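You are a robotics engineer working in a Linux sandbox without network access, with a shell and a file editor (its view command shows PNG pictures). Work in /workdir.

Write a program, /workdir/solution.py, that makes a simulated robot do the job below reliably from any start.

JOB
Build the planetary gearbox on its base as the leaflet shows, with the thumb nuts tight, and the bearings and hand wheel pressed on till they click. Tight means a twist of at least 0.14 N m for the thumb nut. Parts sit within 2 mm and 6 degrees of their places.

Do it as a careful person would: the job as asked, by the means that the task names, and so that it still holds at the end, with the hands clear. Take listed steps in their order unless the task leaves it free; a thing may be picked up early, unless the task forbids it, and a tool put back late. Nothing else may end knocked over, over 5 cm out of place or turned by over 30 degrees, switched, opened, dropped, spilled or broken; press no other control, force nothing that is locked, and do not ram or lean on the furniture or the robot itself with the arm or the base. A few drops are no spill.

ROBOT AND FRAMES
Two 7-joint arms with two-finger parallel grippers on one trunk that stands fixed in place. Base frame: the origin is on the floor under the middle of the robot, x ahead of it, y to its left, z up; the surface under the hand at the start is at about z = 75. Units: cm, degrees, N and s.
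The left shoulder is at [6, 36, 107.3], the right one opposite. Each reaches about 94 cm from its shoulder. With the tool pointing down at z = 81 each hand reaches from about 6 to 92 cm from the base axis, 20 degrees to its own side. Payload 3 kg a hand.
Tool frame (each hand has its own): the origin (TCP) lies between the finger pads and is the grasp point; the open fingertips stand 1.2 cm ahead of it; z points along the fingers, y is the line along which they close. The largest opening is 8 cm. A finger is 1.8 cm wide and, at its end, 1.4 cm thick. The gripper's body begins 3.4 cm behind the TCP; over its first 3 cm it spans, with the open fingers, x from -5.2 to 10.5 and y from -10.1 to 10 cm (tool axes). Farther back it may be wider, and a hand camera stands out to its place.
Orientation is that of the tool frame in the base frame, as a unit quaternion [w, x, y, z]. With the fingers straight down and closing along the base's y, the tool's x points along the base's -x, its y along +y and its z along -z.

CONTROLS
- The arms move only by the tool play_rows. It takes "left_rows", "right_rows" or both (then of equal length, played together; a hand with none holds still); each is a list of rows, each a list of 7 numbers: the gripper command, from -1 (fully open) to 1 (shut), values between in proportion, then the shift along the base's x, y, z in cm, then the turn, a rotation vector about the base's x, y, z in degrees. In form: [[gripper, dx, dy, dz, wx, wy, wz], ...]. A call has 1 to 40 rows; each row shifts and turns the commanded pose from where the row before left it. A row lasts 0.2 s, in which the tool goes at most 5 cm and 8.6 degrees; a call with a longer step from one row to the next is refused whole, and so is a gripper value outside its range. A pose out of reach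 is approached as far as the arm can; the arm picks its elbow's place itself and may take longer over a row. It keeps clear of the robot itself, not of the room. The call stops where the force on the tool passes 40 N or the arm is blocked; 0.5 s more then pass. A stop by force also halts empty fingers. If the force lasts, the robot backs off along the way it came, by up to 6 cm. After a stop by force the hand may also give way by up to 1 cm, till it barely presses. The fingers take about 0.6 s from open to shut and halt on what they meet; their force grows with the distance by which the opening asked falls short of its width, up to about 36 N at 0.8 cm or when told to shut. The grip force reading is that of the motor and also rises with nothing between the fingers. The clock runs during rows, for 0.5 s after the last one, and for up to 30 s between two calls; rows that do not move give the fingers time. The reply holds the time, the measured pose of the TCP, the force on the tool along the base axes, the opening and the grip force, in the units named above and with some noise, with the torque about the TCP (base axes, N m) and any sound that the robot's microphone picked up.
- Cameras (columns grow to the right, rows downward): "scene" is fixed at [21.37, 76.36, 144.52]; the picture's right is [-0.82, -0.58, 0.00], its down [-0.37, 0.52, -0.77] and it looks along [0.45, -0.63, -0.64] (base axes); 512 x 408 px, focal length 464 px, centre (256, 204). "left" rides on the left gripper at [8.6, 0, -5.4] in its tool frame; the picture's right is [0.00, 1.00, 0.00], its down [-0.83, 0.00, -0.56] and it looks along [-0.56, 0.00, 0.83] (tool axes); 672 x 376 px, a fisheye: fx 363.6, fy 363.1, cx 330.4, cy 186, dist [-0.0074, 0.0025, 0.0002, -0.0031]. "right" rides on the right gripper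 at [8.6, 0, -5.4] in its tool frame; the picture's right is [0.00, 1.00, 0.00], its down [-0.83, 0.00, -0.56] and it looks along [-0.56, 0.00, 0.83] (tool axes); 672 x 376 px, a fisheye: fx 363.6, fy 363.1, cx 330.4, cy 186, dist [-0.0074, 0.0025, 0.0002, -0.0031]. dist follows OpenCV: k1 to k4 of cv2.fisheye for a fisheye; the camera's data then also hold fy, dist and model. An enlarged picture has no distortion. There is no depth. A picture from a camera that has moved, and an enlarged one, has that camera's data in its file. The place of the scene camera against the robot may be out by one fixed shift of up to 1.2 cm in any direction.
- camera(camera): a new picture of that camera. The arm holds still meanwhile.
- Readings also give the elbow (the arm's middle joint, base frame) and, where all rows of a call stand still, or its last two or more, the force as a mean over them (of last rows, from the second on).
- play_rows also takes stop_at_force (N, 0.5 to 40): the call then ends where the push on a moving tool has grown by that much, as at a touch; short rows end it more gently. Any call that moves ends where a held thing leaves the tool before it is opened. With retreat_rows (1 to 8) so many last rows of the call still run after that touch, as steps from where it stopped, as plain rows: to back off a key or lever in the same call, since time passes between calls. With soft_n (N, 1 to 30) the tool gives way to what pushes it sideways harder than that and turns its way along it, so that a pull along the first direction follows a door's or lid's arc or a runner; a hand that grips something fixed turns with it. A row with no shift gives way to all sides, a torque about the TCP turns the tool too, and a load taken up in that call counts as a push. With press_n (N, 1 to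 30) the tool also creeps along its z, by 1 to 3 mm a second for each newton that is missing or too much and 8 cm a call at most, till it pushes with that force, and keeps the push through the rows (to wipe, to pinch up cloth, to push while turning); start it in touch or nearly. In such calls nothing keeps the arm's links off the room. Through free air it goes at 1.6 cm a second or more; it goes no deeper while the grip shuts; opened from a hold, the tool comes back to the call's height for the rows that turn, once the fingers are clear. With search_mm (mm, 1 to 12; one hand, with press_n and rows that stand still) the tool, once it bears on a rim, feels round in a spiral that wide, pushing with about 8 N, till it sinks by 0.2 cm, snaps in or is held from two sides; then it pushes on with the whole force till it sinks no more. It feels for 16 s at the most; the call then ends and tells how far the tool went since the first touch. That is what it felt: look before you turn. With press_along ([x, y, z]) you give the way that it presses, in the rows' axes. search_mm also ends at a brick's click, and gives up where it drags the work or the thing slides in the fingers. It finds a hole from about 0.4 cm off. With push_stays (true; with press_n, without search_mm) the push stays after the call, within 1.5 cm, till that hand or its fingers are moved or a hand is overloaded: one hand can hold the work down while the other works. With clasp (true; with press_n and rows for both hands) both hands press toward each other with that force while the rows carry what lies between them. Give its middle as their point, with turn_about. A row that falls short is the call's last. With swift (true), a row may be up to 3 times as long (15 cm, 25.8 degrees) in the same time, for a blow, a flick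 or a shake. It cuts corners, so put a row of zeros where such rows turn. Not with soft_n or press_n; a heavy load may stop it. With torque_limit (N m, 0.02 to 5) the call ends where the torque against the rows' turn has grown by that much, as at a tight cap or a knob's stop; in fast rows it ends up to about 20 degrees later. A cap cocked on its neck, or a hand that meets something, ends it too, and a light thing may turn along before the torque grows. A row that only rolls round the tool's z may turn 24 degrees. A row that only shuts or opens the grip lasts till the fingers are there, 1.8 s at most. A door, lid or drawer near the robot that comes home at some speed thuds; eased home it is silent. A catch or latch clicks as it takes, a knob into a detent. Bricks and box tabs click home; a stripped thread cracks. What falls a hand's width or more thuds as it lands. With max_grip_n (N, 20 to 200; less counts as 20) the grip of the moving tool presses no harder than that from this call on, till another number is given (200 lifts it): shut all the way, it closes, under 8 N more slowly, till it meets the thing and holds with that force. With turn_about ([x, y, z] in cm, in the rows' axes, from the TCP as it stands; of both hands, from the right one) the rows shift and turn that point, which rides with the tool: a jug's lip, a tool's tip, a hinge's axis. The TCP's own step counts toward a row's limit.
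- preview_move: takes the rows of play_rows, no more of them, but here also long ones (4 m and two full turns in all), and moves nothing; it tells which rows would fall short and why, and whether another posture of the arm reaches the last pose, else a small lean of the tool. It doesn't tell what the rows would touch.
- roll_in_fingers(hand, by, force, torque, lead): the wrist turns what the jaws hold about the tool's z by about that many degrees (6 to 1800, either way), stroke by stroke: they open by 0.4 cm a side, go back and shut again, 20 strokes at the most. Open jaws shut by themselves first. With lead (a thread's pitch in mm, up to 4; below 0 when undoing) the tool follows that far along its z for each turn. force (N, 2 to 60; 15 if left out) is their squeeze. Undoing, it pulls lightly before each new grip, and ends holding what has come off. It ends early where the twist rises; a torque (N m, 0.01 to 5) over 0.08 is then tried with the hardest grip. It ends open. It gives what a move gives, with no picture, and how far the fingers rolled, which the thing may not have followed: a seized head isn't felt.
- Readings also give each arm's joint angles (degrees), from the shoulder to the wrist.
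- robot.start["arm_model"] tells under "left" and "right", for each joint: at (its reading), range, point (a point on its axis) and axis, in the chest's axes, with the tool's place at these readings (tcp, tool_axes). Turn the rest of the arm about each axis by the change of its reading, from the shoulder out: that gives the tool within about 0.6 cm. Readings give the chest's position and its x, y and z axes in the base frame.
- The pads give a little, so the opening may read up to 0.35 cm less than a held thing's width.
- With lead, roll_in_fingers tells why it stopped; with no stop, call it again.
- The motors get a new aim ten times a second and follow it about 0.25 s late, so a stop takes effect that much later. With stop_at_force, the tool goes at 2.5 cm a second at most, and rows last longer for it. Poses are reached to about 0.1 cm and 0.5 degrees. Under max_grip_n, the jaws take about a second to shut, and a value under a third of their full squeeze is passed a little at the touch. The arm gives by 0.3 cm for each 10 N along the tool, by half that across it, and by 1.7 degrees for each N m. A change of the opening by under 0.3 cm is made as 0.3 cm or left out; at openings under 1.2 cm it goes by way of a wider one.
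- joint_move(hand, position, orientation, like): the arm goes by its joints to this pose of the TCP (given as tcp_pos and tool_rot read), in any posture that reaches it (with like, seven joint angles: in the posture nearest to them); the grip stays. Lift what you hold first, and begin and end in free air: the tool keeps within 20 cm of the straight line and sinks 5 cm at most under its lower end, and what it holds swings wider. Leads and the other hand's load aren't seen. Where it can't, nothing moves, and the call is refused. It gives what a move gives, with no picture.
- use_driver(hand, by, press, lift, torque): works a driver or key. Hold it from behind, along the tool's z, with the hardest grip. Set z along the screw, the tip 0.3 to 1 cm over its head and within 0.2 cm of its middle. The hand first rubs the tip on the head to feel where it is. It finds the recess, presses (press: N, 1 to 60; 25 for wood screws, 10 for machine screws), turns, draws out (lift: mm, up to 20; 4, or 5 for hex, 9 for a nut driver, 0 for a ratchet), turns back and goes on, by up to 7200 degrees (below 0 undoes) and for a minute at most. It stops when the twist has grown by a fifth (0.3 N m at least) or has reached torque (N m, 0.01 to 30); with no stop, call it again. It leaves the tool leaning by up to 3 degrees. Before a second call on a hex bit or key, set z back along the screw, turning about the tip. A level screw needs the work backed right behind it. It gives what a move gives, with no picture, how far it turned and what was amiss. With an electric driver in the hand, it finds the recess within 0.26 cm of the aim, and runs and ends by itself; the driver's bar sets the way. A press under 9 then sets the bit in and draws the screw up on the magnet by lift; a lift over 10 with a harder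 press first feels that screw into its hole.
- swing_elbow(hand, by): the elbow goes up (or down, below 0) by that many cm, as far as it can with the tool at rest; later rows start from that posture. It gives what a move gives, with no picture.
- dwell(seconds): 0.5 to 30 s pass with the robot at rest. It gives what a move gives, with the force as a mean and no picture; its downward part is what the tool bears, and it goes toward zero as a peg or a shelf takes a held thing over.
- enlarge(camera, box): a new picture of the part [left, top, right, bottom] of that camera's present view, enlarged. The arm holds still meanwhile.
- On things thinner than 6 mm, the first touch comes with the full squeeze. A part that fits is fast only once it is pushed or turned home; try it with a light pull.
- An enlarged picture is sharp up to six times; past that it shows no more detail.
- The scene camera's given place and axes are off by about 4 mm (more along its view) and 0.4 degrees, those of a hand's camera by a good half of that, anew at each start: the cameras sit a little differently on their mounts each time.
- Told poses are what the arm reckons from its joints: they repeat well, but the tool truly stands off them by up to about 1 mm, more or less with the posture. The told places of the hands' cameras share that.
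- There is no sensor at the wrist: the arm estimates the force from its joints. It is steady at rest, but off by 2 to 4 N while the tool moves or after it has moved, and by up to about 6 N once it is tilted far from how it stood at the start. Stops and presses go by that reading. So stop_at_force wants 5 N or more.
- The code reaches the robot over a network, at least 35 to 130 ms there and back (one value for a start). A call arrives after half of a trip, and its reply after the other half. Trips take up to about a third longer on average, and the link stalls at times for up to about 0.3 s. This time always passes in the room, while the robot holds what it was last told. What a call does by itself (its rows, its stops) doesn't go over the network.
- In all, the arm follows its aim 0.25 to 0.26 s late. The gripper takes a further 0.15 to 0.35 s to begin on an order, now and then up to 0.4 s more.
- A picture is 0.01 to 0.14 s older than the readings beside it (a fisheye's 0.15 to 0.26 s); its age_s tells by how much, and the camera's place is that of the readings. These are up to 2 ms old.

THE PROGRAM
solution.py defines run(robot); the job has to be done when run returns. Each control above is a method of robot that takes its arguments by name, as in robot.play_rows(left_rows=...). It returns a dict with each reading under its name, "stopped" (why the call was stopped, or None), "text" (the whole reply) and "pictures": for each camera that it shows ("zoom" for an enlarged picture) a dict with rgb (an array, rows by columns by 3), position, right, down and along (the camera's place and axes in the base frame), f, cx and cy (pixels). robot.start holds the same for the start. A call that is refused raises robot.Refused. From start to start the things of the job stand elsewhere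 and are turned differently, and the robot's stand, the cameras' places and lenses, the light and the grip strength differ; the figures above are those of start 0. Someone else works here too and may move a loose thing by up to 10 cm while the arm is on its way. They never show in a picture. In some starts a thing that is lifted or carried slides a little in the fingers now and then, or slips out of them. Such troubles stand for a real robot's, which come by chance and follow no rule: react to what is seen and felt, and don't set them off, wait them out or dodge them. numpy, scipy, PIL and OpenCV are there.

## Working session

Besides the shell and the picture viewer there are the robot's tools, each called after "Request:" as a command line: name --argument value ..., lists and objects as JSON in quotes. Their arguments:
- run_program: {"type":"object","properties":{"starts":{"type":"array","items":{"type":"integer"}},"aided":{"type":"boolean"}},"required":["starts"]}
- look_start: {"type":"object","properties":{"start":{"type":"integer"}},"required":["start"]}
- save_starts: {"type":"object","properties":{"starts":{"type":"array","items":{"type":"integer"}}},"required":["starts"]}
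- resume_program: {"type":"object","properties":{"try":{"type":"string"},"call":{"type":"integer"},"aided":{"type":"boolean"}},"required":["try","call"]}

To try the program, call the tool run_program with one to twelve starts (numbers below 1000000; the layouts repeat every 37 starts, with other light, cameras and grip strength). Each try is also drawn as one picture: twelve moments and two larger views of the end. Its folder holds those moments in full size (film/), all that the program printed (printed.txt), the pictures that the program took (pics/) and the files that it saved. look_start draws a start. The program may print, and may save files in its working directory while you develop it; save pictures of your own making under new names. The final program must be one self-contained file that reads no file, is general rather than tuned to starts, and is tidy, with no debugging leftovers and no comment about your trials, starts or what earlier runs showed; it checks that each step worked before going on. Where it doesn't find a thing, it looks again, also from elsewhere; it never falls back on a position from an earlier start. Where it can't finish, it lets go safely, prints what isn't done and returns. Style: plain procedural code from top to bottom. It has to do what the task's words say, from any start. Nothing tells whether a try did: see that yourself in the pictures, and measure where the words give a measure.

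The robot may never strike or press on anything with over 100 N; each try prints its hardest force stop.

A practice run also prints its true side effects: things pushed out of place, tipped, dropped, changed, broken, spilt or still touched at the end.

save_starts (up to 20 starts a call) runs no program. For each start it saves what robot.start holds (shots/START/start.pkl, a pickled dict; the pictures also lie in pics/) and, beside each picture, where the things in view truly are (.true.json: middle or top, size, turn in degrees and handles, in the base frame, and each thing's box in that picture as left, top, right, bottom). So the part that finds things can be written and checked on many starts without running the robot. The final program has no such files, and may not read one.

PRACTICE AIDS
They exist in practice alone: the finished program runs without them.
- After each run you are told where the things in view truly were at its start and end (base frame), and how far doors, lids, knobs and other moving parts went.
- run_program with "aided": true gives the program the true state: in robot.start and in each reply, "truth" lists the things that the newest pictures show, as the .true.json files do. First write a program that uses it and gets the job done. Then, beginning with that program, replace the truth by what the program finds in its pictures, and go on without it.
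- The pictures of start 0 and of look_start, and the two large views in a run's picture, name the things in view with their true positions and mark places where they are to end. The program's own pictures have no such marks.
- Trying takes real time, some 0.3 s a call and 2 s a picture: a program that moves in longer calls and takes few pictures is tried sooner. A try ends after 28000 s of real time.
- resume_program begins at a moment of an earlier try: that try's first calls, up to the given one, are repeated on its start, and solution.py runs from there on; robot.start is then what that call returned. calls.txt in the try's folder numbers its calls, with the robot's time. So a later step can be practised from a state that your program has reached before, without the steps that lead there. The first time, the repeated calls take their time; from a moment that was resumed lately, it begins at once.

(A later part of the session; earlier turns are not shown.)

```bash
cd /workdir && ls && wc -l src/*.py tools/*.py && cat src/a_shapes.py
```

```text
__pycache__
pics
runs
shots
solution.py
src
start0
tmp
tools
  109 src/a_shapes.py
  191 src/b_vision.py
  133 src/c_arm.py
  109 src/d_plan.py
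  182 src/e_handle.py
   22 tools/dbg.py
   25 tools/dev.py
   27 tools/e1.py
   17 tools/e2.py
   29 tools/e3.py
   52 tools/e4.py
   25 tools/e5.py
   15 tools/e6.py
   13 tools/e7.py
    5 tools/e8.py
   22 tools/fg.py
   69 tools/h0.py
   44 tools/lib0.py
   38 tools/m1.py
   58 tools/m2.py
   20 tools/rect.py
   12 tools/sheet.py
   14 tools/t1.py
   14 tools/tp.py
    8 tools/tp2.py
 1253 total
from types import SimpleNamespace

import cv2
import numpy as np
from scipy.spatial.transform import Rotation

TABLE, TRAY = 75.0, 75.4
STUD_RING, PIN_RING = 3.6, 1.62
THIRDS = (0.0, 120.0, 240.0)
PAINTS = {"ground": (112, 112, 104), "steel": (130, 130, 127), "black": (25, 25, 24), "white": (180, 180, 168),
          "yellow": (200, 170, 40), "orange": (175, 70, 18), "red": (160, 20, 25), "blue": (35, 70, 165),
          "green": (40, 115, 45), "teal": (20, 110, 105), "purple": (75, 35, 135), "brass": (170, 120, 35)}
PAINT_NUMBER = {name: i for i, name in enumerate(PAINTS)}


def turn(angle, axis="z"):
    return Rotation.from_euler(axis, angle, degrees=True).as_matrix()


def toward(angle, length=1.0):
    return length * np.array([np.cos(np.radians(angle)), np.sin(np.radians(angle)), 0.0])


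def bearing_of(vector):
    return float(np.degrees(np.arctan2(vector[1], vector[0])))


def wrap(angle, period=360.0):
    return (angle + period / 2) % period - period / 2


def circle(radius, centre=(0, 0), corners=48):
    a = np.arange(corners) * 2 * np.pi / corners
    return np.stack([centre[0] + radius * np.cos(a), centre[1] + radius * np.sin(a)], 1)


def rectangle(x, y, centre=(0, 0)):
    return np.array([[x, -y], [x, y], [-x, y], [-x, -y]]) / 2 + centre


def rosette(half, count):
    """An outline of `count` like sectors; `half` gives the upper half of the one on the x axis."""
    half = np.array(half, float)
    sector = np.vstack([half[::-1] * [1, -1], half])
    return np.vstack([sector @ turn(360 * i / count)[:2, :2].T for i in range(count)])


def prism(outline, foot, top, paint, holes=(), chamfer=0.0, marks="tfcl", relief=0.0):
    """An upright solid. marks: which edges to trust (top, foot, crease, limb)."""
    loops = [outline] + [hole[::-1] for hole in holes]
    points, normals = [], []
    for loop in loops:
        side = np.roll(loop, -1, 0) - loop
        length = np.linalg.norm(side, axis=1)
        ends = np.cumsum(length)
        count = max(20, int(ends[-1] / (0.05 + ends[-1] / 400)))
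        along = (np.arange(count) + 0.5) * ends[-1] / count
        k = np.searchsorted(ends, along)
        unit = side[k] / length[k, None]
        points.append(loop[k] + unit * (along - ends[k] + length[k])[:, None])
        normals.append(unit[:, ::-1] * [1, -1])
    return dict(loops=loops, points=points, normals=normals, foot=foot, top=top, paint=PAINT_NUMBER[paint],
                chamfer=chamfer, marks=marks, relief=relief)


def lugged(radius=2.98, lug=0.7):
    cap = [(STUD_RING + lug * np.cos(a), lug * np.sin(a)) for a in np.radians(np.arange(7.5, 90, 15))]
    arc = [(radius * np.cos(a), radius * np.sin(a)) for a in np.linspace(np.arcsin(lug / radius), np.radians(57.5), 10)]
    return rosette(cap + arc, 3)


def posts(ring, radius, foot, top, paint, chamfer=0.0, marks="tl"):
    return [prism(circle(radius, toward(a, ring), 24), foot, top, paint, (), chamfer, marks) for a in THIRDS]


GEAR = rosette([(0.95, 0.058), (0.869, 0.098), (0.788, 0.131), (0.707, 0.138), (0.607, 0.13), (0.592, 0.18)], 9)
RING_TEETH = rosette([(2.625, 0.07), (2.495, 0.118), (2.36, 0.17), (2.3, 0.19)], 27)
LUG_HOLES = [circle(0.325, toward(a, STUD_RING), 24) for a in THIRDS]
SHAPES = {
    "base": [prism(rectangle(10.95, 11.95), 0, 0.8, "steel", (), 0.04, "tc"),
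             prism(lugged(), 0.8, 1.38, "black", marks="tfl"),
             prism(circle(2.4), 1.38, 1.9, "black", [circle(1.52)], 0.03, "tcl"),
             *posts(STUD_RING, 0.69, 0.8, 3.3, "black", marks="tfl"), *posts(STUD_RING, 0.293, 3.3, 8.87, "steel", 0.1)],
    "bearing": [prism(circle(1.5), 0, 0.9, "steel", [circle(1.257)], 0.03, "tfc", 0.03),
                prism(circle(0.782), 0, 0.9, "steel", [circle(0.495)], 0.03, "tc"),
                prism(circle(1.257), 0, 0.85, "black", [circle(0.782)], marks="")],
    "output carrier": [prism(circle(0.48), 0, 0.9, "white", marks=""),
                       prism(circle(2.25, corners=64), 0.9, 1.89, "white", (), 0.06),
                       *posts(PIN_RING, 0.25, 1.89, 2.98, "steel", 0.08)],
    "upper carrier": [prism(circle(2.25, corners=64), 0, 1.02, "green", [rectangle(0.94, 0.94)], 0.1, relief=0.04),
                      *posts(PIN_RING, 0.25, 1.02, 2.08, "steel", 0.08)],
    "planet": [prism(GEAR, 0, 1.21, "yellow", [circle(0.262, corners=24)], 0.11, relief=0.04)],
    "sun gear": [prism(GEAR, 0, 1.27, "orange", (), 0.1, relief=0.04),
                 prism(rectangle(0.89, 0.89), 1.27, 2.28, "orange", (), 0.11)],
    "input gear": [prism(GEAR, 0, 1.2, "red", (), 0.1, relief=0.04),
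                   prism(circle(0.48), 1.2, 4.1, "red", (), 0.1, "tl")],
    "ring gear": [prism(lugged(), 0, 1.2, "blue", [RING_TEETH] + LUG_HOLES, 0.1, relief=0.04)],
    "spacer ring": [prism(lugged(), 0, 1.12, "white", [circle(2.626, corners=64)] + LUG_HOLES, 0.07, relief=0.04)],
    "cover": [prism(lugged(), 0, 1.02, "teal", [circle(1.51)] + LUG_HOLES, 0.1, relief=0.04),
              prism(circle(1.51), 0, 0.46, "teal", [circle(0.64)], marks="t")],
    "thumb nut": [prism(circle(1.067), 0, 1.4, "black", [circle(0.473)], 0.03, "tfl"),
                  prism(circle(0.473), 0, 1.4, "brass", [circle(0.33)], marks="tc")],
    "hand wheel": [prism(circle(1.48), 0, 1.77, "purple", (), 0.03)],
    "finger": [prism(rectangle(1.9, 1.5, (0, 0.71)), -0.03, 1.9, "black", marks=""),
               prism(rectangle(2.1, 2.2, (0, 1.35)), 1.9, 3.0, "black", marks=""),
               prism(rectangle(2.3, 2.2, (0, 2.1)), 3.0, 4.6, "white", marks="")],
}
SYMMETRY = {"base": 360, "output carrier": 120, "upper carrier": 360, "planet": 40, "sun gear": 360, "input gear": 40,
            "ring gear": 120, "spacer ring": 120, "cover": 120}
```

```bash
cd /workdir && cat src/b_vision.py src/c_arm.py
```

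```text
CHROMA_AXES = np.array([[1, -1, 0], [1, 1, -2]]) / np.array([[2 ** 0.5], [6 ** 0.5]])
PAINT_CHROMA = np.array([CHROMA_AXES @ c / (np.mean(c) + 20) for c in PAINTS.values()])


def thing(kind, place, yaw=0.0):
    """A part's pose: p is the middle of its underside, R its axes."""
    return dict(kind=kind, p=np.array(place, float), R=turn(yaw))


def yaw_of(part):
    return bearing_of(part["R"][:, 0])


def project(view, points):
    q = (points - view["eye"]) @ view["axes"].T
    return q[..., :2] / np.maximum(q[..., 2:], 0.5) * view["f"] + view["centre"]


def gradients(view, blur):
    """Gradients of brightness and two colour channels, each relative to the local brightness."""
    if blur not in view["gradients"]:
        rgb = view["rgb"].astype(np.float32)
        level = cv2.GaussianBlur(rgb.mean(2), (0, 0), 4 + blur) + 20
        channels = cv2.GaussianBlur(rgb @ np.vstack([[1 / 3] * 3, CHROMA_AXES]).T.astype(np.float32), (0, 0), blur)
        both = [cv2.Sobel(channels, cv2.CV_32F, 1 - i, i) for i in (0, 1)]
        view["gradients"][blur] = np.concatenate(both, 2) * (2.5 * (blur + 0.7) / 8 / level[..., None])
    return view["gradients"][blur]


def render(view, parts):
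    """Per pixel: the height of the nearest surface, its paint, and the number of its part (0: none)."""
    slices = []
    for number, part in enumerate(parts, 1):
        for solid in SHAPES[part["kind"]]:
            flat = np.vstack(solid["loops"]) @ part["R"][:, :2].T + part["p"]
            cuts = np.cumsum([len(loop) for loop in solid["loops"]])[:-1]
            heights = np.linspace(solid["foot"], solid["top"], int((solid["top"] - solid["foot"]) / 0.07) + 2)
            pixels = project(view, flat + heights[:, None, None] * part["R"][:, 2])
            pixels = np.clip(pixels * 8, -1e5, 1e5).round().astype(np.int32)
            for z, loops in zip(heights, pixels):
                slices.append((part["p"][2] + z, solid["paint"], number, np.split(loops, cuts)))
    slices.sort(key=lambda s: s[0])
    index = np.zeros(view["rgb"].shape[:2], np.int32)
    for i, s in enumerate(slices, 1):
        cv2.fillPoly(index, s[3], i, shift=3)
    return index, np.array([(0, 0, 0)] + [s[:3] for s in slices])


def outline_points(view, part):
    """Points on the part's edges as this view would see them, with each edge's way and its outward way."""
    eye = (view["eye"] - part["p"]) @ part["R"]
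    found = []
    up = np.array([0.0, 0.0, 1.0])
    for number, solid in enumerate(SHAPES[part["kind"]]):
        c = solid["chamfer"]
        for loop, (p, n) in enumerate(zip(solid["points"], solid["normals"])):
            facing = ((eye[:2] - p) * n).sum(1)
            flat = (-facing > eye[2] - solid["top"]) * 1.0
            p, n = np.pad(p, ((0, 0), (0, 1))), np.pad(n, ((0, 0), (0, 1)))
            way = np.cross(up, n)
            edges = {"t": (facing < 0, p - c * n * flat[:, None] + np.outer(solid["top"] - c + c * flat, up), n + up / 2),
                     "c": (facing > 0, p + (solid["top"] - c) * up, n),
                     "f": (facing > 0, p + (solid["foot"] + solid["relief"]) * up, n - up / 2)}
            for mark, (chosen, points, outward) in edges.items():
                if mark in solid["marks"]:
                    tag = np.tile([number, loop, "tfcl".index(mark)], (chosen.sum(), 1))
                    found.append(np.hstack([points[chosen], way[chosen], outward[chosen], tag]))
            if "l" in solid["marks"] and loop == 0:
                heights = np.arange(solid["foot"] + 0.12, solid["top"] - c - 0.03, 0.1)
                for i in np.flatnonzero(facing * np.roll(facing, -1) < 0):
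                    j = (i + 1) % len(p)
                    side = np.cross(up, eye - p[i])
                    side *= np.sign(side @ (n[i] + n[j])) / np.linalg.norm(side)
                    at = p[i] if (p[i] - p[j]) @ side > 0 else p[j]
                    found.append(np.hstack([at + np.outer(heights, up), np.tile([*up, *side, number, 0, 3], (len(heights), 1))]))
    found = np.vstack(found)
    return found[:, :3] @ part["R"].T + part["p"], found[:, 3:6] @ part["R"].T, found[:, 6:9] @ part["R"].T, found[:, 9:].astype(int)


def visible_edges(view, part, others=()):
    """The part's edge points that nothing hides, with the colour step expected across each."""
    points, way, outward, tag = outline_points(view, part)
    pixel = project(view, points)
    along = project(view, points + 0.01 * way) - pixel
    normal = along[:, ::-1] * [1, -1] / (np.linalg.norm(along, axis=1, keepdims=True) + 1e-9)
    normal *= np.where(((project(view, points + 0.01 * outward) - pixel) * normal).sum(1) < 0, -1, 1)[:, None]
    scale = view["f"] / np.linalg.norm(part["p"] - view["eye"])
    index, table = render(view, [part, *others, *view.get("fingers", ())])
    size = np.array(index.shape[::-1])
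    step = normal * (1.5 + 0.05 * scale)
    inner, outer = [table[index[tuple(np.clip(pixel + s * step, 0, size - 1).round().astype(int).T[::-1])]] for s in (-1, 1)]
    level = (points - part["p"]) @ part["R"][:, 2] + part["p"][2]
    crease = tag[:, 2] == 2
    seen = (inner[:, 2] == 1) & (inner[:, 0] < level + np.where(tag[:, 2] % 2, 0.45, 0.15))
    seen &= (outer[:, 0] < level + np.where(crease, 0.1, 0.02)) & (pixel > 4).all(1) & (pixel < size - 5).all(1)
    colour = PAINT_CHROMA[outer[:, 1].astype(int)] - PAINT_CHROMA[inner[:, 1].astype(int)]
    amount = np.linalg.norm(colour, axis=1, keepdims=True)
    colour = np.where(amount > 0.3, colour / (amount + 1e-9), 0)
    slope = np.stack([((project(view, points + d) - pixel) * normal).sum(1) for d in 1e-3 * np.eye(3)], 1) * 1e3
    weight = np.where(crease & (amount[:, 0] <= 0.3) & (inner[:, 1] == outer[:, 1]), 0.35, 1.0)
    edges = dict(points=points, pixel=pixel, normal=normal, colour=colour, slope=slope, weight=weight, tag=tag, outward=outward)
    return {name: value[seen] for name, value in edges.items()} | {"scale": scale}


def edge_strength(view, edges, pixels, blur):
    """How strongly the picture shows each edge at the given pixels (points by trials by 2)."""
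    pixels = pixels.astype(np.float32)
    g = cv2.remap(gradients(view, blur)[..., :3], pixels[..., 0], pixels[..., 1], cv2.INTER_LINEAR)
    h = cv2.remap(gradients(view, blur)[..., 3:], pixels[..., 0], pixels[..., 1], cv2.INTER_LINEAR)
    nx, ny = edges["normal"].T[:, :, None, None]
    across, along = g * nx + h * ny, h * nx - g * ny
    colour = edges["colour"][:, None]
    coloured = colour.any(2)
    across = np.where(coloured, (across[..., 1:] * colour).sum(2), np.linalg.norm(across, axis=2))
    along = np.where(coloured, np.abs((along[..., 1:] * colour).sum(2)), np.linalg.norm(along, axis=2))
    return across - 0.5 * along


def measure_edges(view, edges, reach):
    """For each edge point: how far along its normal the picture's edge lies (pixels), and a weight."""
    span = max(3.0, reach * edges["scale"])
    trials = np.linspace(-span, span, 2 * int(min(span, 20)) + 3)
    strength = edge_strength(view, edges, edges["pixel"][:, None] + trials[:, None] * edges["normal"][:, None],
                             1.2 if span < 25 else 2.5)
    peak = (strength[:, 1:-1] >= strength[:, :-2]) & (strength[:, 1:-1] > strength[:, 2:])
    k = 1 + np.argmax(peak * strength[:, 1:-1] * (1 - 0.6 * (trials[1:-1] / span) ** 2), 1)
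    a, b, c = [strength[np.arange(len(k)), k + i] for i in (-1, 0, 1)]
    offset = trials[k] + np.clip((a - c) / (2 * (a - 2 * b + c) - 1e-9), -0.5, 0.5) * (trials[1] - trials[0])
    return offset, edges["weight"] * peak.any(1) * np.clip((b - 0.04) / 0.25, 0, 1)


def robust_solve(rows, offsets, weights, width, spread, drift):
    """Least squares that ignores offsets far beyond `width`; the unknowns stay about `spread` from -drift."""
    x = np.zeros(rows.shape[1])
    stiffness = 1 / np.array(spread, float) ** 2
    for factor in (4, 2, 1.4, 1, 1, 1):
        w = weights / (1 + ((offsets - rows @ x) / (factor * width)) ** 2) ** 2 / width ** 2 / 8
        x = np.linalg.solve(rows.T @ (rows * w[:, None]) + np.diag(stiffness), rows.T @ (w * offsets) - stiffness * drift)
    return x


def pose_rows(edges, part):
    return np.hstack([edges["slope"], np.cross(edges["points"] - part["p"], edges["slope"]) * np.pi / 180])


def moved(part, step):
    return part | dict(p=part["p"] + step[:3], R=Rotation.from_rotvec(step[3:], degrees=True).as_matrix() @ part["R"])


def fit(views, part, others=(), slide=1.0, rise=0.01, tilt=0.01, reach=0.15):
    """Draws the part's model onto the pictures' edges. Its score is the share of edges that were found."""
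    drift = np.zeros(6)
    spread = [slide, slide, rise, tilt, tilt, 20 if part["kind"] in SYMMETRY else 0.01]
    for reach in (reach, reach * 0.7, 0.08, 0.06, 0.05):
        table = []
        for view in views:
            edges = visible_edges(view, part, others)
            if len(edges["pixel"]) >= 15:
                offsets, weights = measure_edges(view, edges, reach)
                lengths = np.column_stack([pose_rows(edges, part), offsets, np.ones_like(offsets)]) / edges["scale"]
                table.append(np.column_stack([lengths, weights, edges["weight"]]))
        if not table:
            return part | dict(score=0.0)
        table = np.vstack(table)
        rows, (offsets, pixel, weights, trust) = table[:, :6], table[:, 6:].T
        step = robust_solve(rows, offsets, weights, np.maximum(reach / 3, 0.8 * pixel), spread, drift)
        part, drift = moved(part, step), drift + step
    near = np.abs(offsets - rows @ step) < np.maximum(0.03, 1.2 * pixel)
    return part | dict(score=float((np.minimum(2 * weights, trust) * near).sum() / trust.sum()))


def search(view, part, others=(), span=0.6, turns=(0,), step=0.08):
    """The part's best place on a level grid round its present one, at the best of the given turns."""
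    line = np.arange(-int(span / step), int(span / step) + 1) * step
    shifts = np.array([(x, y, 0) for x in line for y in line])
    best = part | dict(score=0.0)
    for angle in turns:
        trial = part | dict(R=turn(angle) @ part["R"])
        edges = visible_edges(view, trial, others)
        if len(edges["pixel"]) < 15:
            continue
        blur = float(np.clip(round(0.5 * step * edges["scale"]), 1, 6))
        chosen = np.linspace(0, len(edges["pixel"]) - 1, 220).astype(int)
        edges = {name: value[chosen] for name, value in edges.items() if name != "scale"}
        strength = edge_strength(view, edges, project(view, edges["points"][:, None] + shifts), blur)
        scores = edges["weight"] @ np.tanh(np.maximum(strength, 0) / 0.3) / edges["weight"].sum()
        if scores.max() > best["score"]:
            best = trial | dict(p=part["p"] + shifts[scores.argmax()], score=float(scores.max()))
    return best


DOWN = np.diag([-1.0, 1.0, -1.0])
UP = np.array([0.0, 0.0, 1.0])
TIP = 1.2


def note(job, reply):
    job.now.update(reply)
    if any(line.startswith("heard") and ("snap" in line or "click" in line) for line in reply["text"].splitlines()):
        job.clicks += 1
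    return reply


def tool_axes(yaw, lean=0.0):
    """Fingers down; at yaw 0 the camera is on the robot's side, and a lean above 0 is toward the camera."""
    return turn(yaw) @ turn(-lean, "y") @ DOWN


def tool_pose(job, hand):
    w, x, y, z = job.now[hand + "_tool_rot"]
    return np.array(job.now[hand + "_tcp_pos"], float), Rotation.from_quat([x, y, z, w]).as_matrix()


def resume_aim(job, hand):
    """Takes the commanded pose to be the measured one, as it is after a stop."""
    arm = job.arms[hand]
    arm.p, arm.R = tool_pose(job, hand)
    arm.yaw += wrap(bearing_of(arm.R[:, 1]) - 90 - arm.yaw)
    arm.lean = float(np.degrees(np.arcsin(arm.R[:, 2] @ toward(arm.yaw))))


def rest(job, hand):
    note(job, job.robot.dwell(seconds=0.5))
    resume_aim(job, hand)


def play(job, hand, steps, **options):
    arm = job.arms[hand]
    rows = [[arm.jaws, *map(float, step)] for step in steps]
    return note(job, job.robot.play_rows(**{hand + "_rows": rows}, **options))


def glide(job, hand, place, yaw=None, lean=None, pace=4.0, **options):
    """A straight move, `pace` cm a row. Tells whether it got to its end."""
    arm = job.arms[hand]
    start = np.array([*arm.p, arm.yaw, arm.lean])
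    end = np.array([*place, arm.yaw if yaw is None else yaw, arm.lean if lean is None else lean])
    count = int(np.ceil(max(np.linalg.norm((end - start)[:3]) / pace, np.linalg.norm((end - start)[3:]) / 7.5, 1)))
    share = np.ones(count) if count < 3 or pace < 1 else np.array([0.3, 0.7, *np.ones(count - 1), 0.7, 0.3])
    steps = []
    for point in start + np.outer(np.cumsum(share) / share.sum(), end - start):
        axes = tool_axes(*point[3:])
        steps.append([*(point[:3] - arm.p), *Rotation.from_matrix(axes @ arm.R.T).as_rotvec(degrees=True)])
        arm.p, arm.R, arm.yaw, arm.lean = point[:3], axes, point[3], point[4]
    for i in range(0, len(steps), 40):
        reply = play(job, hand, steps[i:i + 40], **options)
        if reply["stopped"] or "out of reach" in reply["text"]:
            rest(job, hand)
            return False
    return True


def set_jaws(job, hand, opening, **options):
    job.arms[hand].jaws = float(np.clip(1 - opening / 4, -1, 1))
    play(job, hand, np.zeros((3, 6)), **options)
    return job.now[hand + "_gripper_width"]


def camera_view(job, hand, picture):
    """A picture with its camera's pose, corrected for how the camera sits on its mount."""
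    left, _, right = np.linalg.svd(np.array([picture["right"], picture["down"], picture["along"]], float))
    place, axes = tool_pose(job, hand)
    width = job.now[hand + "_gripper_width"]
    fingers = [dict(kind="finger", p=place + axes @ [0, side * width / 2, TIP], R=axes @ np.diag([-side, side, -1.0]))
               for side in (1, -1)]
    view = dict(rgb=picture["rgb"], told=(np.array(picture["position"], float), left @ right), f=picture["f"],
                centre=np.array([picture["cx"], picture["cy"]]) - 0.5, gradients={}, fingers=fingers, tool=(place, axes))
    return remounted(view, job.arms[hand].mount)


def remounted(view, mount):
    eye, axes = view["told"]
    return view | dict(eye=eye + mount[:3] @ axes, axes=axes @ Rotation.from_rotvec(mount[3:] @ axes, degrees=True).as_matrix().T)


def look(job, hand, centre, radius):
    """An enlarged picture of what lies within `radius` of `centre`."""
    arm = job.arms[hand]
    place, axes = tool_pose(job, hand)
    ray = arm.lens_axes @ ((centre - place) @ axes - arm.lens_place)
    off_axis = np.hypot(ray[0], ray[1]) + 1e-9
    middle = arm.lens_centre + arm.lens_f * np.arctan2(off_axis, ray[2]) * ray[:2] / off_axis
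    half = np.clip(arm.lens_f * np.arctan(radius / np.linalg.norm(ray)), 54, arm.lens_size[1] / 2)
    middle = np.clip(middle, half, arm.lens_size - half)
    reply = job.robot.enlarge(camera=hand, box=[int(v) for v in (*(middle - half), *(middle + half))])
    return camera_view(job, hand, reply["pictures"]["zoom"])


def new_job(robot):
    job = SimpleNamespace(robot=robot, now=dict(robot.start), arms={}, clicks=0)
    for hand in ("left", "right"):
        picture = robot.start["pictures"][hand]
        place, axes = tool_pose(job, hand)
        job.arms[hand] = SimpleNamespace(
            yaw=0.0, jaws=-1.0, held=None, mount=np.zeros(6), lens_place=(picture["position"] - place) @ axes,
            lens_axes=np.array([picture["right"], picture["down"], picture["along"]]) @ axes, lens_f=picture["f"],
            lens_centre=np.array([picture["cx"], picture["cy"]]), lens_size=np.array(picture["rgb"].shape[1::-1]),
            shoulder=np.array(robot.start["chest position"]) + robot.start["arm_model"][hand]["point"][0])
        resume_aim(job, hand)
    return job


def calibrate(views, part, others=()):
    """Finds the camera's mount error from views of one level part. Gives it with the part's pose."""
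    x = np.zeros(12 + 3 * len(views))
    spread = [0.3] * 3 + [0.4] * 3 + [2, 2, 0.08, 0.03, 0.03, 10] + [0.02] * (3 * len(views))
    for reach in (0.3, 0.25, 0.2, 0.12, 0.08, 0.06, 0.05):
        rows, offsets, weights = [], [], []
        for i, view in enumerate(views):
            view = remounted(view, x[:6])
            trial = moved(part, x[6:12] + [*x[12 + 3 * i:15 + 3 * i], 0, 0, 0])
            edges = visible_edges(view, trial, others)
            offset, weight = measure_edges(view, edges, reach)
            block = np.zeros((len(offset), len(x)))
            block[:, :6] = -(pose_rows(edges, dict(p=view["eye"])).reshape(-1, 3) @ view["axes"].T).reshape(-1, 6)
            block[:, 6:12] = pose_rows(edges, trial)
            block[:, 12 + 3 * i:15 + 3 * i] = edges["slope"]
            rows.append(block / edges["scale"])
            offsets.append(offset / edges["scale"])
            weights.append(weight)
        x += robust_solve(np.vstack(rows), np.concatenate(offsets), np.concatenate(weights), reach / 3, spread, x)
    return x[:6], moved(part, x[6:12]), x[12:].reshape(-1, 3)
```

```bash
cd /workdir && cat src/d_plan.py src/e_handle.py
```

```text
# Boxes in the tool frame: from x, to x, from y, to y, and how far above the fingertips each begins.
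FINGER_BOXES = np.array([[-0.9, 0.9, 0.0, 1.45, 0.0], [-0.9, 0.9, 0.3, 2.05, 1.7], [-0.9, 0.9, 0.8, 2.6, 2.5],
                         [-1.1, 1.1, 1.0, 2.65, 3.3]])
BODY_BOXES = np.array([[-1.97, 1.97, -10.1, 10.1, 4.6], [-5.2, 0, -2.5, 2.5, 5.7], [7.0, 10.5, -3.0, 3.0, 4.6],
                       [0, 10.5, -3.0, 3.0, 7.6]])
# Per part: the width gripped, the period of like grips, the grips' turns, the farthest offset along the pads,
# and the heights of the fingertips over the part's underside, the best first.
GRIPS = {"bearing": (3.0, 10, (0,), 0.45, (0.4,)),
         "output carrier": (4.5, 120, range(0, 120, 5), 0.45, (1.1,)),
         "upper carrier": (4.5, 90, range(0, 90, 5), 0.45, (0.2, 0.4)),
         "planet": (1.86, 40, (10, 30), 0.3, (0.3, 0.55)),
         "sun gear": (0.89, 90, (0,), 0.3, (1.45,)),
         "input gear": (0.96, 40, (0, 10, 20, 30), 0.0, (2.4,)),
         "ring gear": (5.96, 120, (0, 60), 0.6, (0.3,)),
         "spacer ring": (5.96, 120, (0, 60), 0.6, (0.25,)),
         "cover": (5.96, 120, (0, 60), 0.6, (0.2,)),
         "thumb nut": (2.12, 10, (0,), 0.0, (0.5,)),
         "hand wheel": (2.96, 10, (0,), 0.3, (0.8,))}
YAW_RANGE = {"left": (-195, 105), "right": (-105, 195)}


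def surface_points(kind):
    points = []
    grid = np.mgrid[-6:6.1:0.6, -6:6.1:0.6].reshape(2, -1).T
    for solid in SHAPES[kind]:
        rim = np.vstack([loop[::2] for loop in solid["points"]])
        inside = [point for point in grid
                  if sum(cv2.pointPolygonTest(loop.astype(np.float32), point, False) > 0 for loop in solid["loops"]) == 1]
        points.append(np.pad(np.vstack([rim, *inside]), ((0, 0), (0, 1)), constant_values=solid["top"]))
        for level in np.arange(solid["top"] - 0.7, solid["foot"] + 0.7, -0.7):
            points.append(np.pad(rim, ((0, 0), (0, 1)), constant_values=level))
    return np.vstack(points)


SURFACES = {kind: surface_points(kind) for kind in SHAPES}


def obstacles(parts, near):
    """Surface points of the parts that a hand with its fingertips about at `near` might touch."""
    points = np.vstack([np.zeros((0, 3))] + [SURFACES[part["kind"]] @ part["R"].T + part["p"] for part in parts])
    distance = np.linalg.norm((points - near)[:, :2], axis=1)
    return points[(distance < 13) & (points[:, 2] > near[2] + np.where(distance < 7.5, -0.8, 0.5))]


def clearance(points, tip, axes, shut, opened):
    """The least gap between the points and a hand that comes down to `tip` and moves its fingers there."""
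    if not len(points):
        return 9.0
    x, y, z = ((points - tip) @ axes).T
    y = np.abs(y)
    boxes = np.vstack([FINGER_BOXES + [0, 0, shut / 2, opened / 2, 0], BODY_BOXES]).T[:, :, None]
    return float(np.max([boxes[0] - x, x - boxes[1], boxes[2] - y, y - boxes[3], boxes[4] + z], 0).min())


def spare_reach(job, hand, tip, axes):
    """How much farther from the shoulder the wrist could be."""
    flange = tip - (20.7 + TIP) * axes[:, 2] - job.arms[hand].shoulder
    axial = flange @ axes[:, 2]
    return 71.9 - float(np.hypot(axial, np.sqrt(flange @ flange - axial ** 2) - 8.8))


def outward_yaw(job, hand, place):
    """The yaw that turns the camera to the arm's shoulder."""
    return bearing_of(place - job.arms[hand].shoulder)


def fingertips(part, grip, yaw):
    return part["p"] + grip.height * UP - toward(yaw, grip.offset)


def best_approach(job, hand, part, grip, points, gap):
    """Of the yaws that give this grip on the part: the best one, with its merit and its clearance."""
    width, period = GRIPS[part["kind"]][:2]
    own = SURFACES[part["kind"]] @ part["R"].T + part["p"]
    outward = outward_yaw(job, hand, part["p"])
    low, high = np.add(YAW_RANGE[hand], outward)
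    best = (-np.inf, -np.inf, None)
    yaws = np.arange(low + (yaw_of(part) + grip.turn - low) % period, high, period)
    for yaw in sorted(yaws, key=lambda y: abs(y - outward)):
        cost = 0.15 * ((yaw - outward) / 90) ** 2
        tip, axes = fingertips(part, grip, yaw), tool_axes(yaw, grip.lean)
        if 0.45 - cost > best[0] and spare_reach(job, hand, tip, axes) > 0.8:
            jutting = own[np.abs((own - tip) @ axes[:, 1]) > width / 2 + 0.05]
            room = min(clearance(points, tip, axes, width, width + gap), 0.1 + clearance(jutting, tip, axes, width, width + gap))
            best = max(best, (min(room, 0.45) - cost - 3 * max(0.15 - room, 0), room, yaw))
    return best


def plan_grip(job, hand, part, goal, leans=(0, 4, -4, 8, -8)):
    """A grip that has room both where the part lies and where it goes, or None."""
    _, _, turns, farthest, heights = GRIPS[part["kind"]]
    around = [other for other in (job.base, *job.stack, *job.loose) if other is not part]
    grips = [SimpleNamespace(turn=angle, offset=offset, height=height, lean=lean,
                             cost=0.25 * offset ** 2 + 0.015 * abs(lean) + 0.6 * (height - heights[0]))
             for angle in turns for offset in np.arange(-farthest, farthest + 0.01, 0.15) for height in heights for lean in leans]
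    here, there = [obstacles(around, end["p"] + heights[0] * UP) for end in (part, goal)]
    best, best_merit = None, -np.inf
    for grip in sorted(grips, key=lambda g: g.cost):
        if 0.9 - grip.cost <= best_merit + 0.03:
            break
        put_merit, put_room, grip.put_yaw = best_approach(job, hand, goal, grip, there, 0.45)
        if put_room > 0.03 and put_merit + 0.45 - grip.cost > best_merit:
            take_merit, take_room, grip.take_yaw = best_approach(job, hand, part, grip, here, 0.9)
            if take_room > 0.03 and put_merit + take_merit - grip.cost > best_merit:
                best, best_merit = grip, put_merit + take_merit - grip.cost
                grip.rooms = (take_room, put_room)
    return best


CRUISE = 87.5


def held_part(job, hand):
    """Where the thing in this hand is now."""
    place, axes = tool_pose(job, hand)
    held = job.arms[hand].held
    return held | dict(p=place + axes @ held["p"], R=axes @ held["R"])


def take_hold(job, hand, part):
    place, axes = tool_pose(job, hand)
    job.arms[hand].held = part | dict(p=(part["p"] - place) @ axes, R=axes.T @ part["R"])


def travel(job, hand, place, yaw, lean=0.0, height=CRUISE):
    """Goes up to `height`, across, and to the place."""
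    arm = job.arms[hand]
    if arm.p[2] < height - 0.5:
        glide(job, hand, [*arm.p[:2], height], pace=2.5)
    glide(job, hand, [*place[:2], max(height, place[2])], yaw, lean)
    if place[2] < height - 0.1:
        glide(job, hand, place, pace=2.0)
    rest(job, hand)


def neighbours(job, part):
    return [other for other in (job.base, *job.stack, *job.loose)
            if other is not part and np.linalg.norm(other["p"] - part["p"]) < 14]


def match(view, part, others, span):
    """Looks for the part within `span` of where it is thought to be, at any turn."""
    period = {"sun gear": 40, "upper carrier": 120}.get(part["kind"], SYMMETRY.get(part["kind"], 1))
    found = search(view, part, others, span, np.arange(0, period, 5 if period == 40 else 6), max(0.08, span / 10))
    return fit([view], found, others)


def middle_of(part):
    return part["p"] + part["R"][:, 2] * SURFACES[part["kind"]][:, 2].max() / 2


def radius_of(part):
    return float(np.linalg.norm((SURFACES[part["kind"]] @ part["R"].T + part["p"]) - middle_of(part), axis=1).max())


def measure_part(job, hand, part, yaw, lean):
    """Measures a lying part from above it."""
    others = neighbours(job, part)
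    travel(job, hand, [*part["p"][:2], 86.5], yaw, lean, 86.5)
    view = look(job, hand, middle_of(part), radius_of(part) + 0.7)
    part.update(fit([view], search(view, part, others, 0.6, (-10, -5, 0, 5, 10) if part["kind"] in SYMMETRY else (0,)), others, rise=0.03))
    print("measured", pp(part)); show(view, [part], others)


def pick_up(job, hand, part, grip):
    arm = job.arms[hand]
    width = GRIPS[part["kind"]][0]
    yaw = grip.take_yaw + (wrap(yaw_of(part) + grip.turn - grip.take_yaw, GRIPS[part["kind"]][1]) if part["kind"] in SYMMETRY else 0)
    place = fingertips(part, grip, yaw) - TIP * tool_axes(yaw, grip.lean)[:, 2]
    set_jaws(job, hand, width + 0.9)
    glide(job, hand, place + 1.8 * UP, yaw, grip.lean, pace=2.0)
    rest(job, hand)
    glide(job, hand, place, yaw, grip.lean, pace=0.3, stop_at_force=8)
    st(job, "down", hand)
    set_jaws(job, hand, 0); st(job, "shut", hand)
    shift = (tool_pose(job, hand)[0] + TIP * arm.R[:, 2] - part["p"]) @ arm.R[:, 1]
    take_hold(job, hand, part | dict(p=part["p"] + shift * arm.R[:, 1]))
    job.loose = [other for other in job.loose if other is not part]
    glide(job, hand, place + 3 * UP, pace=1.0)
    rest(job, hand)
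    held = held_part(job, hand)
    view = look(job, hand, middle_of(held), radius_of(held) + 0.2)
    seen = fit([view], held, neighbours(job, held), rise=0.1, tilt=1.0)
    print("held", pp(seen), ((seen["p"] - held["p"]) @ arm.R).round(3), round(yaw_of(seen) - yaw_of(held), 2)); show(view, [seen])
    take_hold(job, hand, seen)


def on_base(job, kind, height, yaw=0.0, radius=0.0, angle=0.0):
    """A pose on the base, with its angles counted from the first stud."""
    first = yaw_of(job.base)
    return thing(kind, job.base["p"] + toward(first + angle, radius) + height * UP, first + yaw)


def shift_base(job, base):
    """The base, and with it all that is built on it, has been seen in a new pose."""
    change = base["R"] @ job.base["R"].T
    for part in job.stack:
        part.update(p=base["p"] + change @ (part["p"] - job.base["p"]), R=change @ part["R"])
    job.base.update(base)


def look_at_stack(job, hand):
    """Measures the base, and the parts on top that are free to turn."""
    held = [held_part(job, hand)] if job.arms[hand].held else []
    top = job.stack[-1]["p"][2] + 1 if job.stack else job.base["p"][2] + 2
    view = look(job, hand, np.array([*job.base["p"][:2], top]), 5.2)
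    old = dict(job.base)
    shift_base(job, fit([view], job.base, job.stack + held, rise=0.1, reach=0.3))
    print("base", pp(job.base), (job.base["p"] - old["p"]).round(3))
    for part in job.stack[-5:]:
        if part["kind"] in ("output carrier", "upper carrier", "planet", "sun gear"):
            seen = fit([view], part, neighbours(job, part) + held, slide=0.1, rise=0.02)
            print("   ", rel(job, seen), "was", rel(job, part))
            if seen["score"] > 0.35:
                part.update(seen)
    show(view, [job.base, *job.stack[-5:], *held], job.stack[:-5])
    return view


def viewing_yaw(job, yaw):
    """The nearest yaw at which no stud stands between the camera and the gears."""
    from_gap = wrap(yaw - yaw_of(job.base), 120)
    return yaw - from_gap + np.clip(from_gap, -25, 25)


def tool_place_for(job, hand, goal, yaw, lean):
    """The place and yaw of the tool that bring the held thing to the goal, at about the given yaw."""
    held = job.arms[hand].held
    if held["kind"] in SYMMETRY:
        yaw += wrap(yaw_of(goal) - bearing_of(tool_axes(yaw, lean) @ held["R"][:, 0]), min(SYMMETRY[held["kind"]], GRIPS[held["kind"]][1]))
    return goal["p"] - tool_axes(yaw, lean) @ held["p"], yaw


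def carry_to(job, hand, goal, grip, above=0.0, **options):
    place, yaw = tool_place_for(job, hand, goal, grip.put_yaw, grip.lean)
    return glide(job, hand, place + above * UP, yaw, grip.lean, **options)


def hover_over(job, hand, goal, grip):
    place, yaw = tool_place_for(job, hand, goal, grip.put_yaw, grip.lean)
    above = max(job.base["p"][2] + 9.4, *(part["p"][2] + SURFACES[part["kind"]][:, 2].max() + 0.5 for part in [job.base, *job.stack])) - goal["p"][2]
    travel(job, hand, place + above * UP, viewing_yaw(job, yaw), grip.lean, place[2] + above + 0.3)
    return above


def miss(job, hand, goal):
    return held_part(job, hand)["p"] - goal["p"]


def approach(job, hand, goal, grip, above):
    """Brings the held thing to rest right over its goal."""
    for _ in range(3):
        carry_to(job, hand, goal, grip, above + 0.15, pace=1.2)
        carry_to(job, hand, goal, grip, above, pace=0.08)
        rest(job, hand)
        print("approach", miss(job, hand, goal).round(3))
        if np.linalg.norm(miss(job, hand, goal)[:2]) < 0.03:
            break


def wiggle(job, hand, radius, twist):
    """A small circle of the tool, with a twist to and fro."""
    phase = np.linspace(0, 4 * np.pi, 25)
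    swell = np.minimum(1, np.minimum(phase, phase[::-1]) / 1.5)[:, None]
    path = swell * np.column_stack([radius * np.cos(phase), radius * np.sin(phase), np.zeros((25, 3)), twist * np.sin(1.5 * phase)])
    play(job, hand, np.diff(path, axis=0))


def insert(job, hand, goal, grip, twist):
    """Lowers the held thing to its goal and works it in where it sticks. Tells whether it got there."""
    arm = job.arms[hand]
    for radius in (0.08, 0.14, 0.2, None):
        free = carry_to(job, hand, goal, grip, 0, pace=0.08 if miss(job, hand, goal)[2] < 2 else 0.16, stop_at_force=14)
        st(job, "in", hand)
        short = miss(job, hand, goal)[2]
        print("end", miss(job, hand, goal).round(3), free)
        if short < 0.15 or radius is None:
            return short < 0.15
        carry_to(job, hand, goal, grip, max(short - 0.4, 0), pace=0.15)
        wiggle(job, hand, radius, twist); st(job, "wiggled", hand)


def let_go(job, hand):
    arm = job.arms[hand]
    part, arm.held = held_part(job, hand), None
    set_jaws(job, hand, max(GRIPS[part["kind"]][0] + 0.45, 1.3))
    glide(job, hand, arm.p + 1.2 * UP, pace=0.4)
    glide(job, hand, [*arm.p[:2], max(86.0, arm.p[2] + 1)], pace=2.0)
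    return part
```

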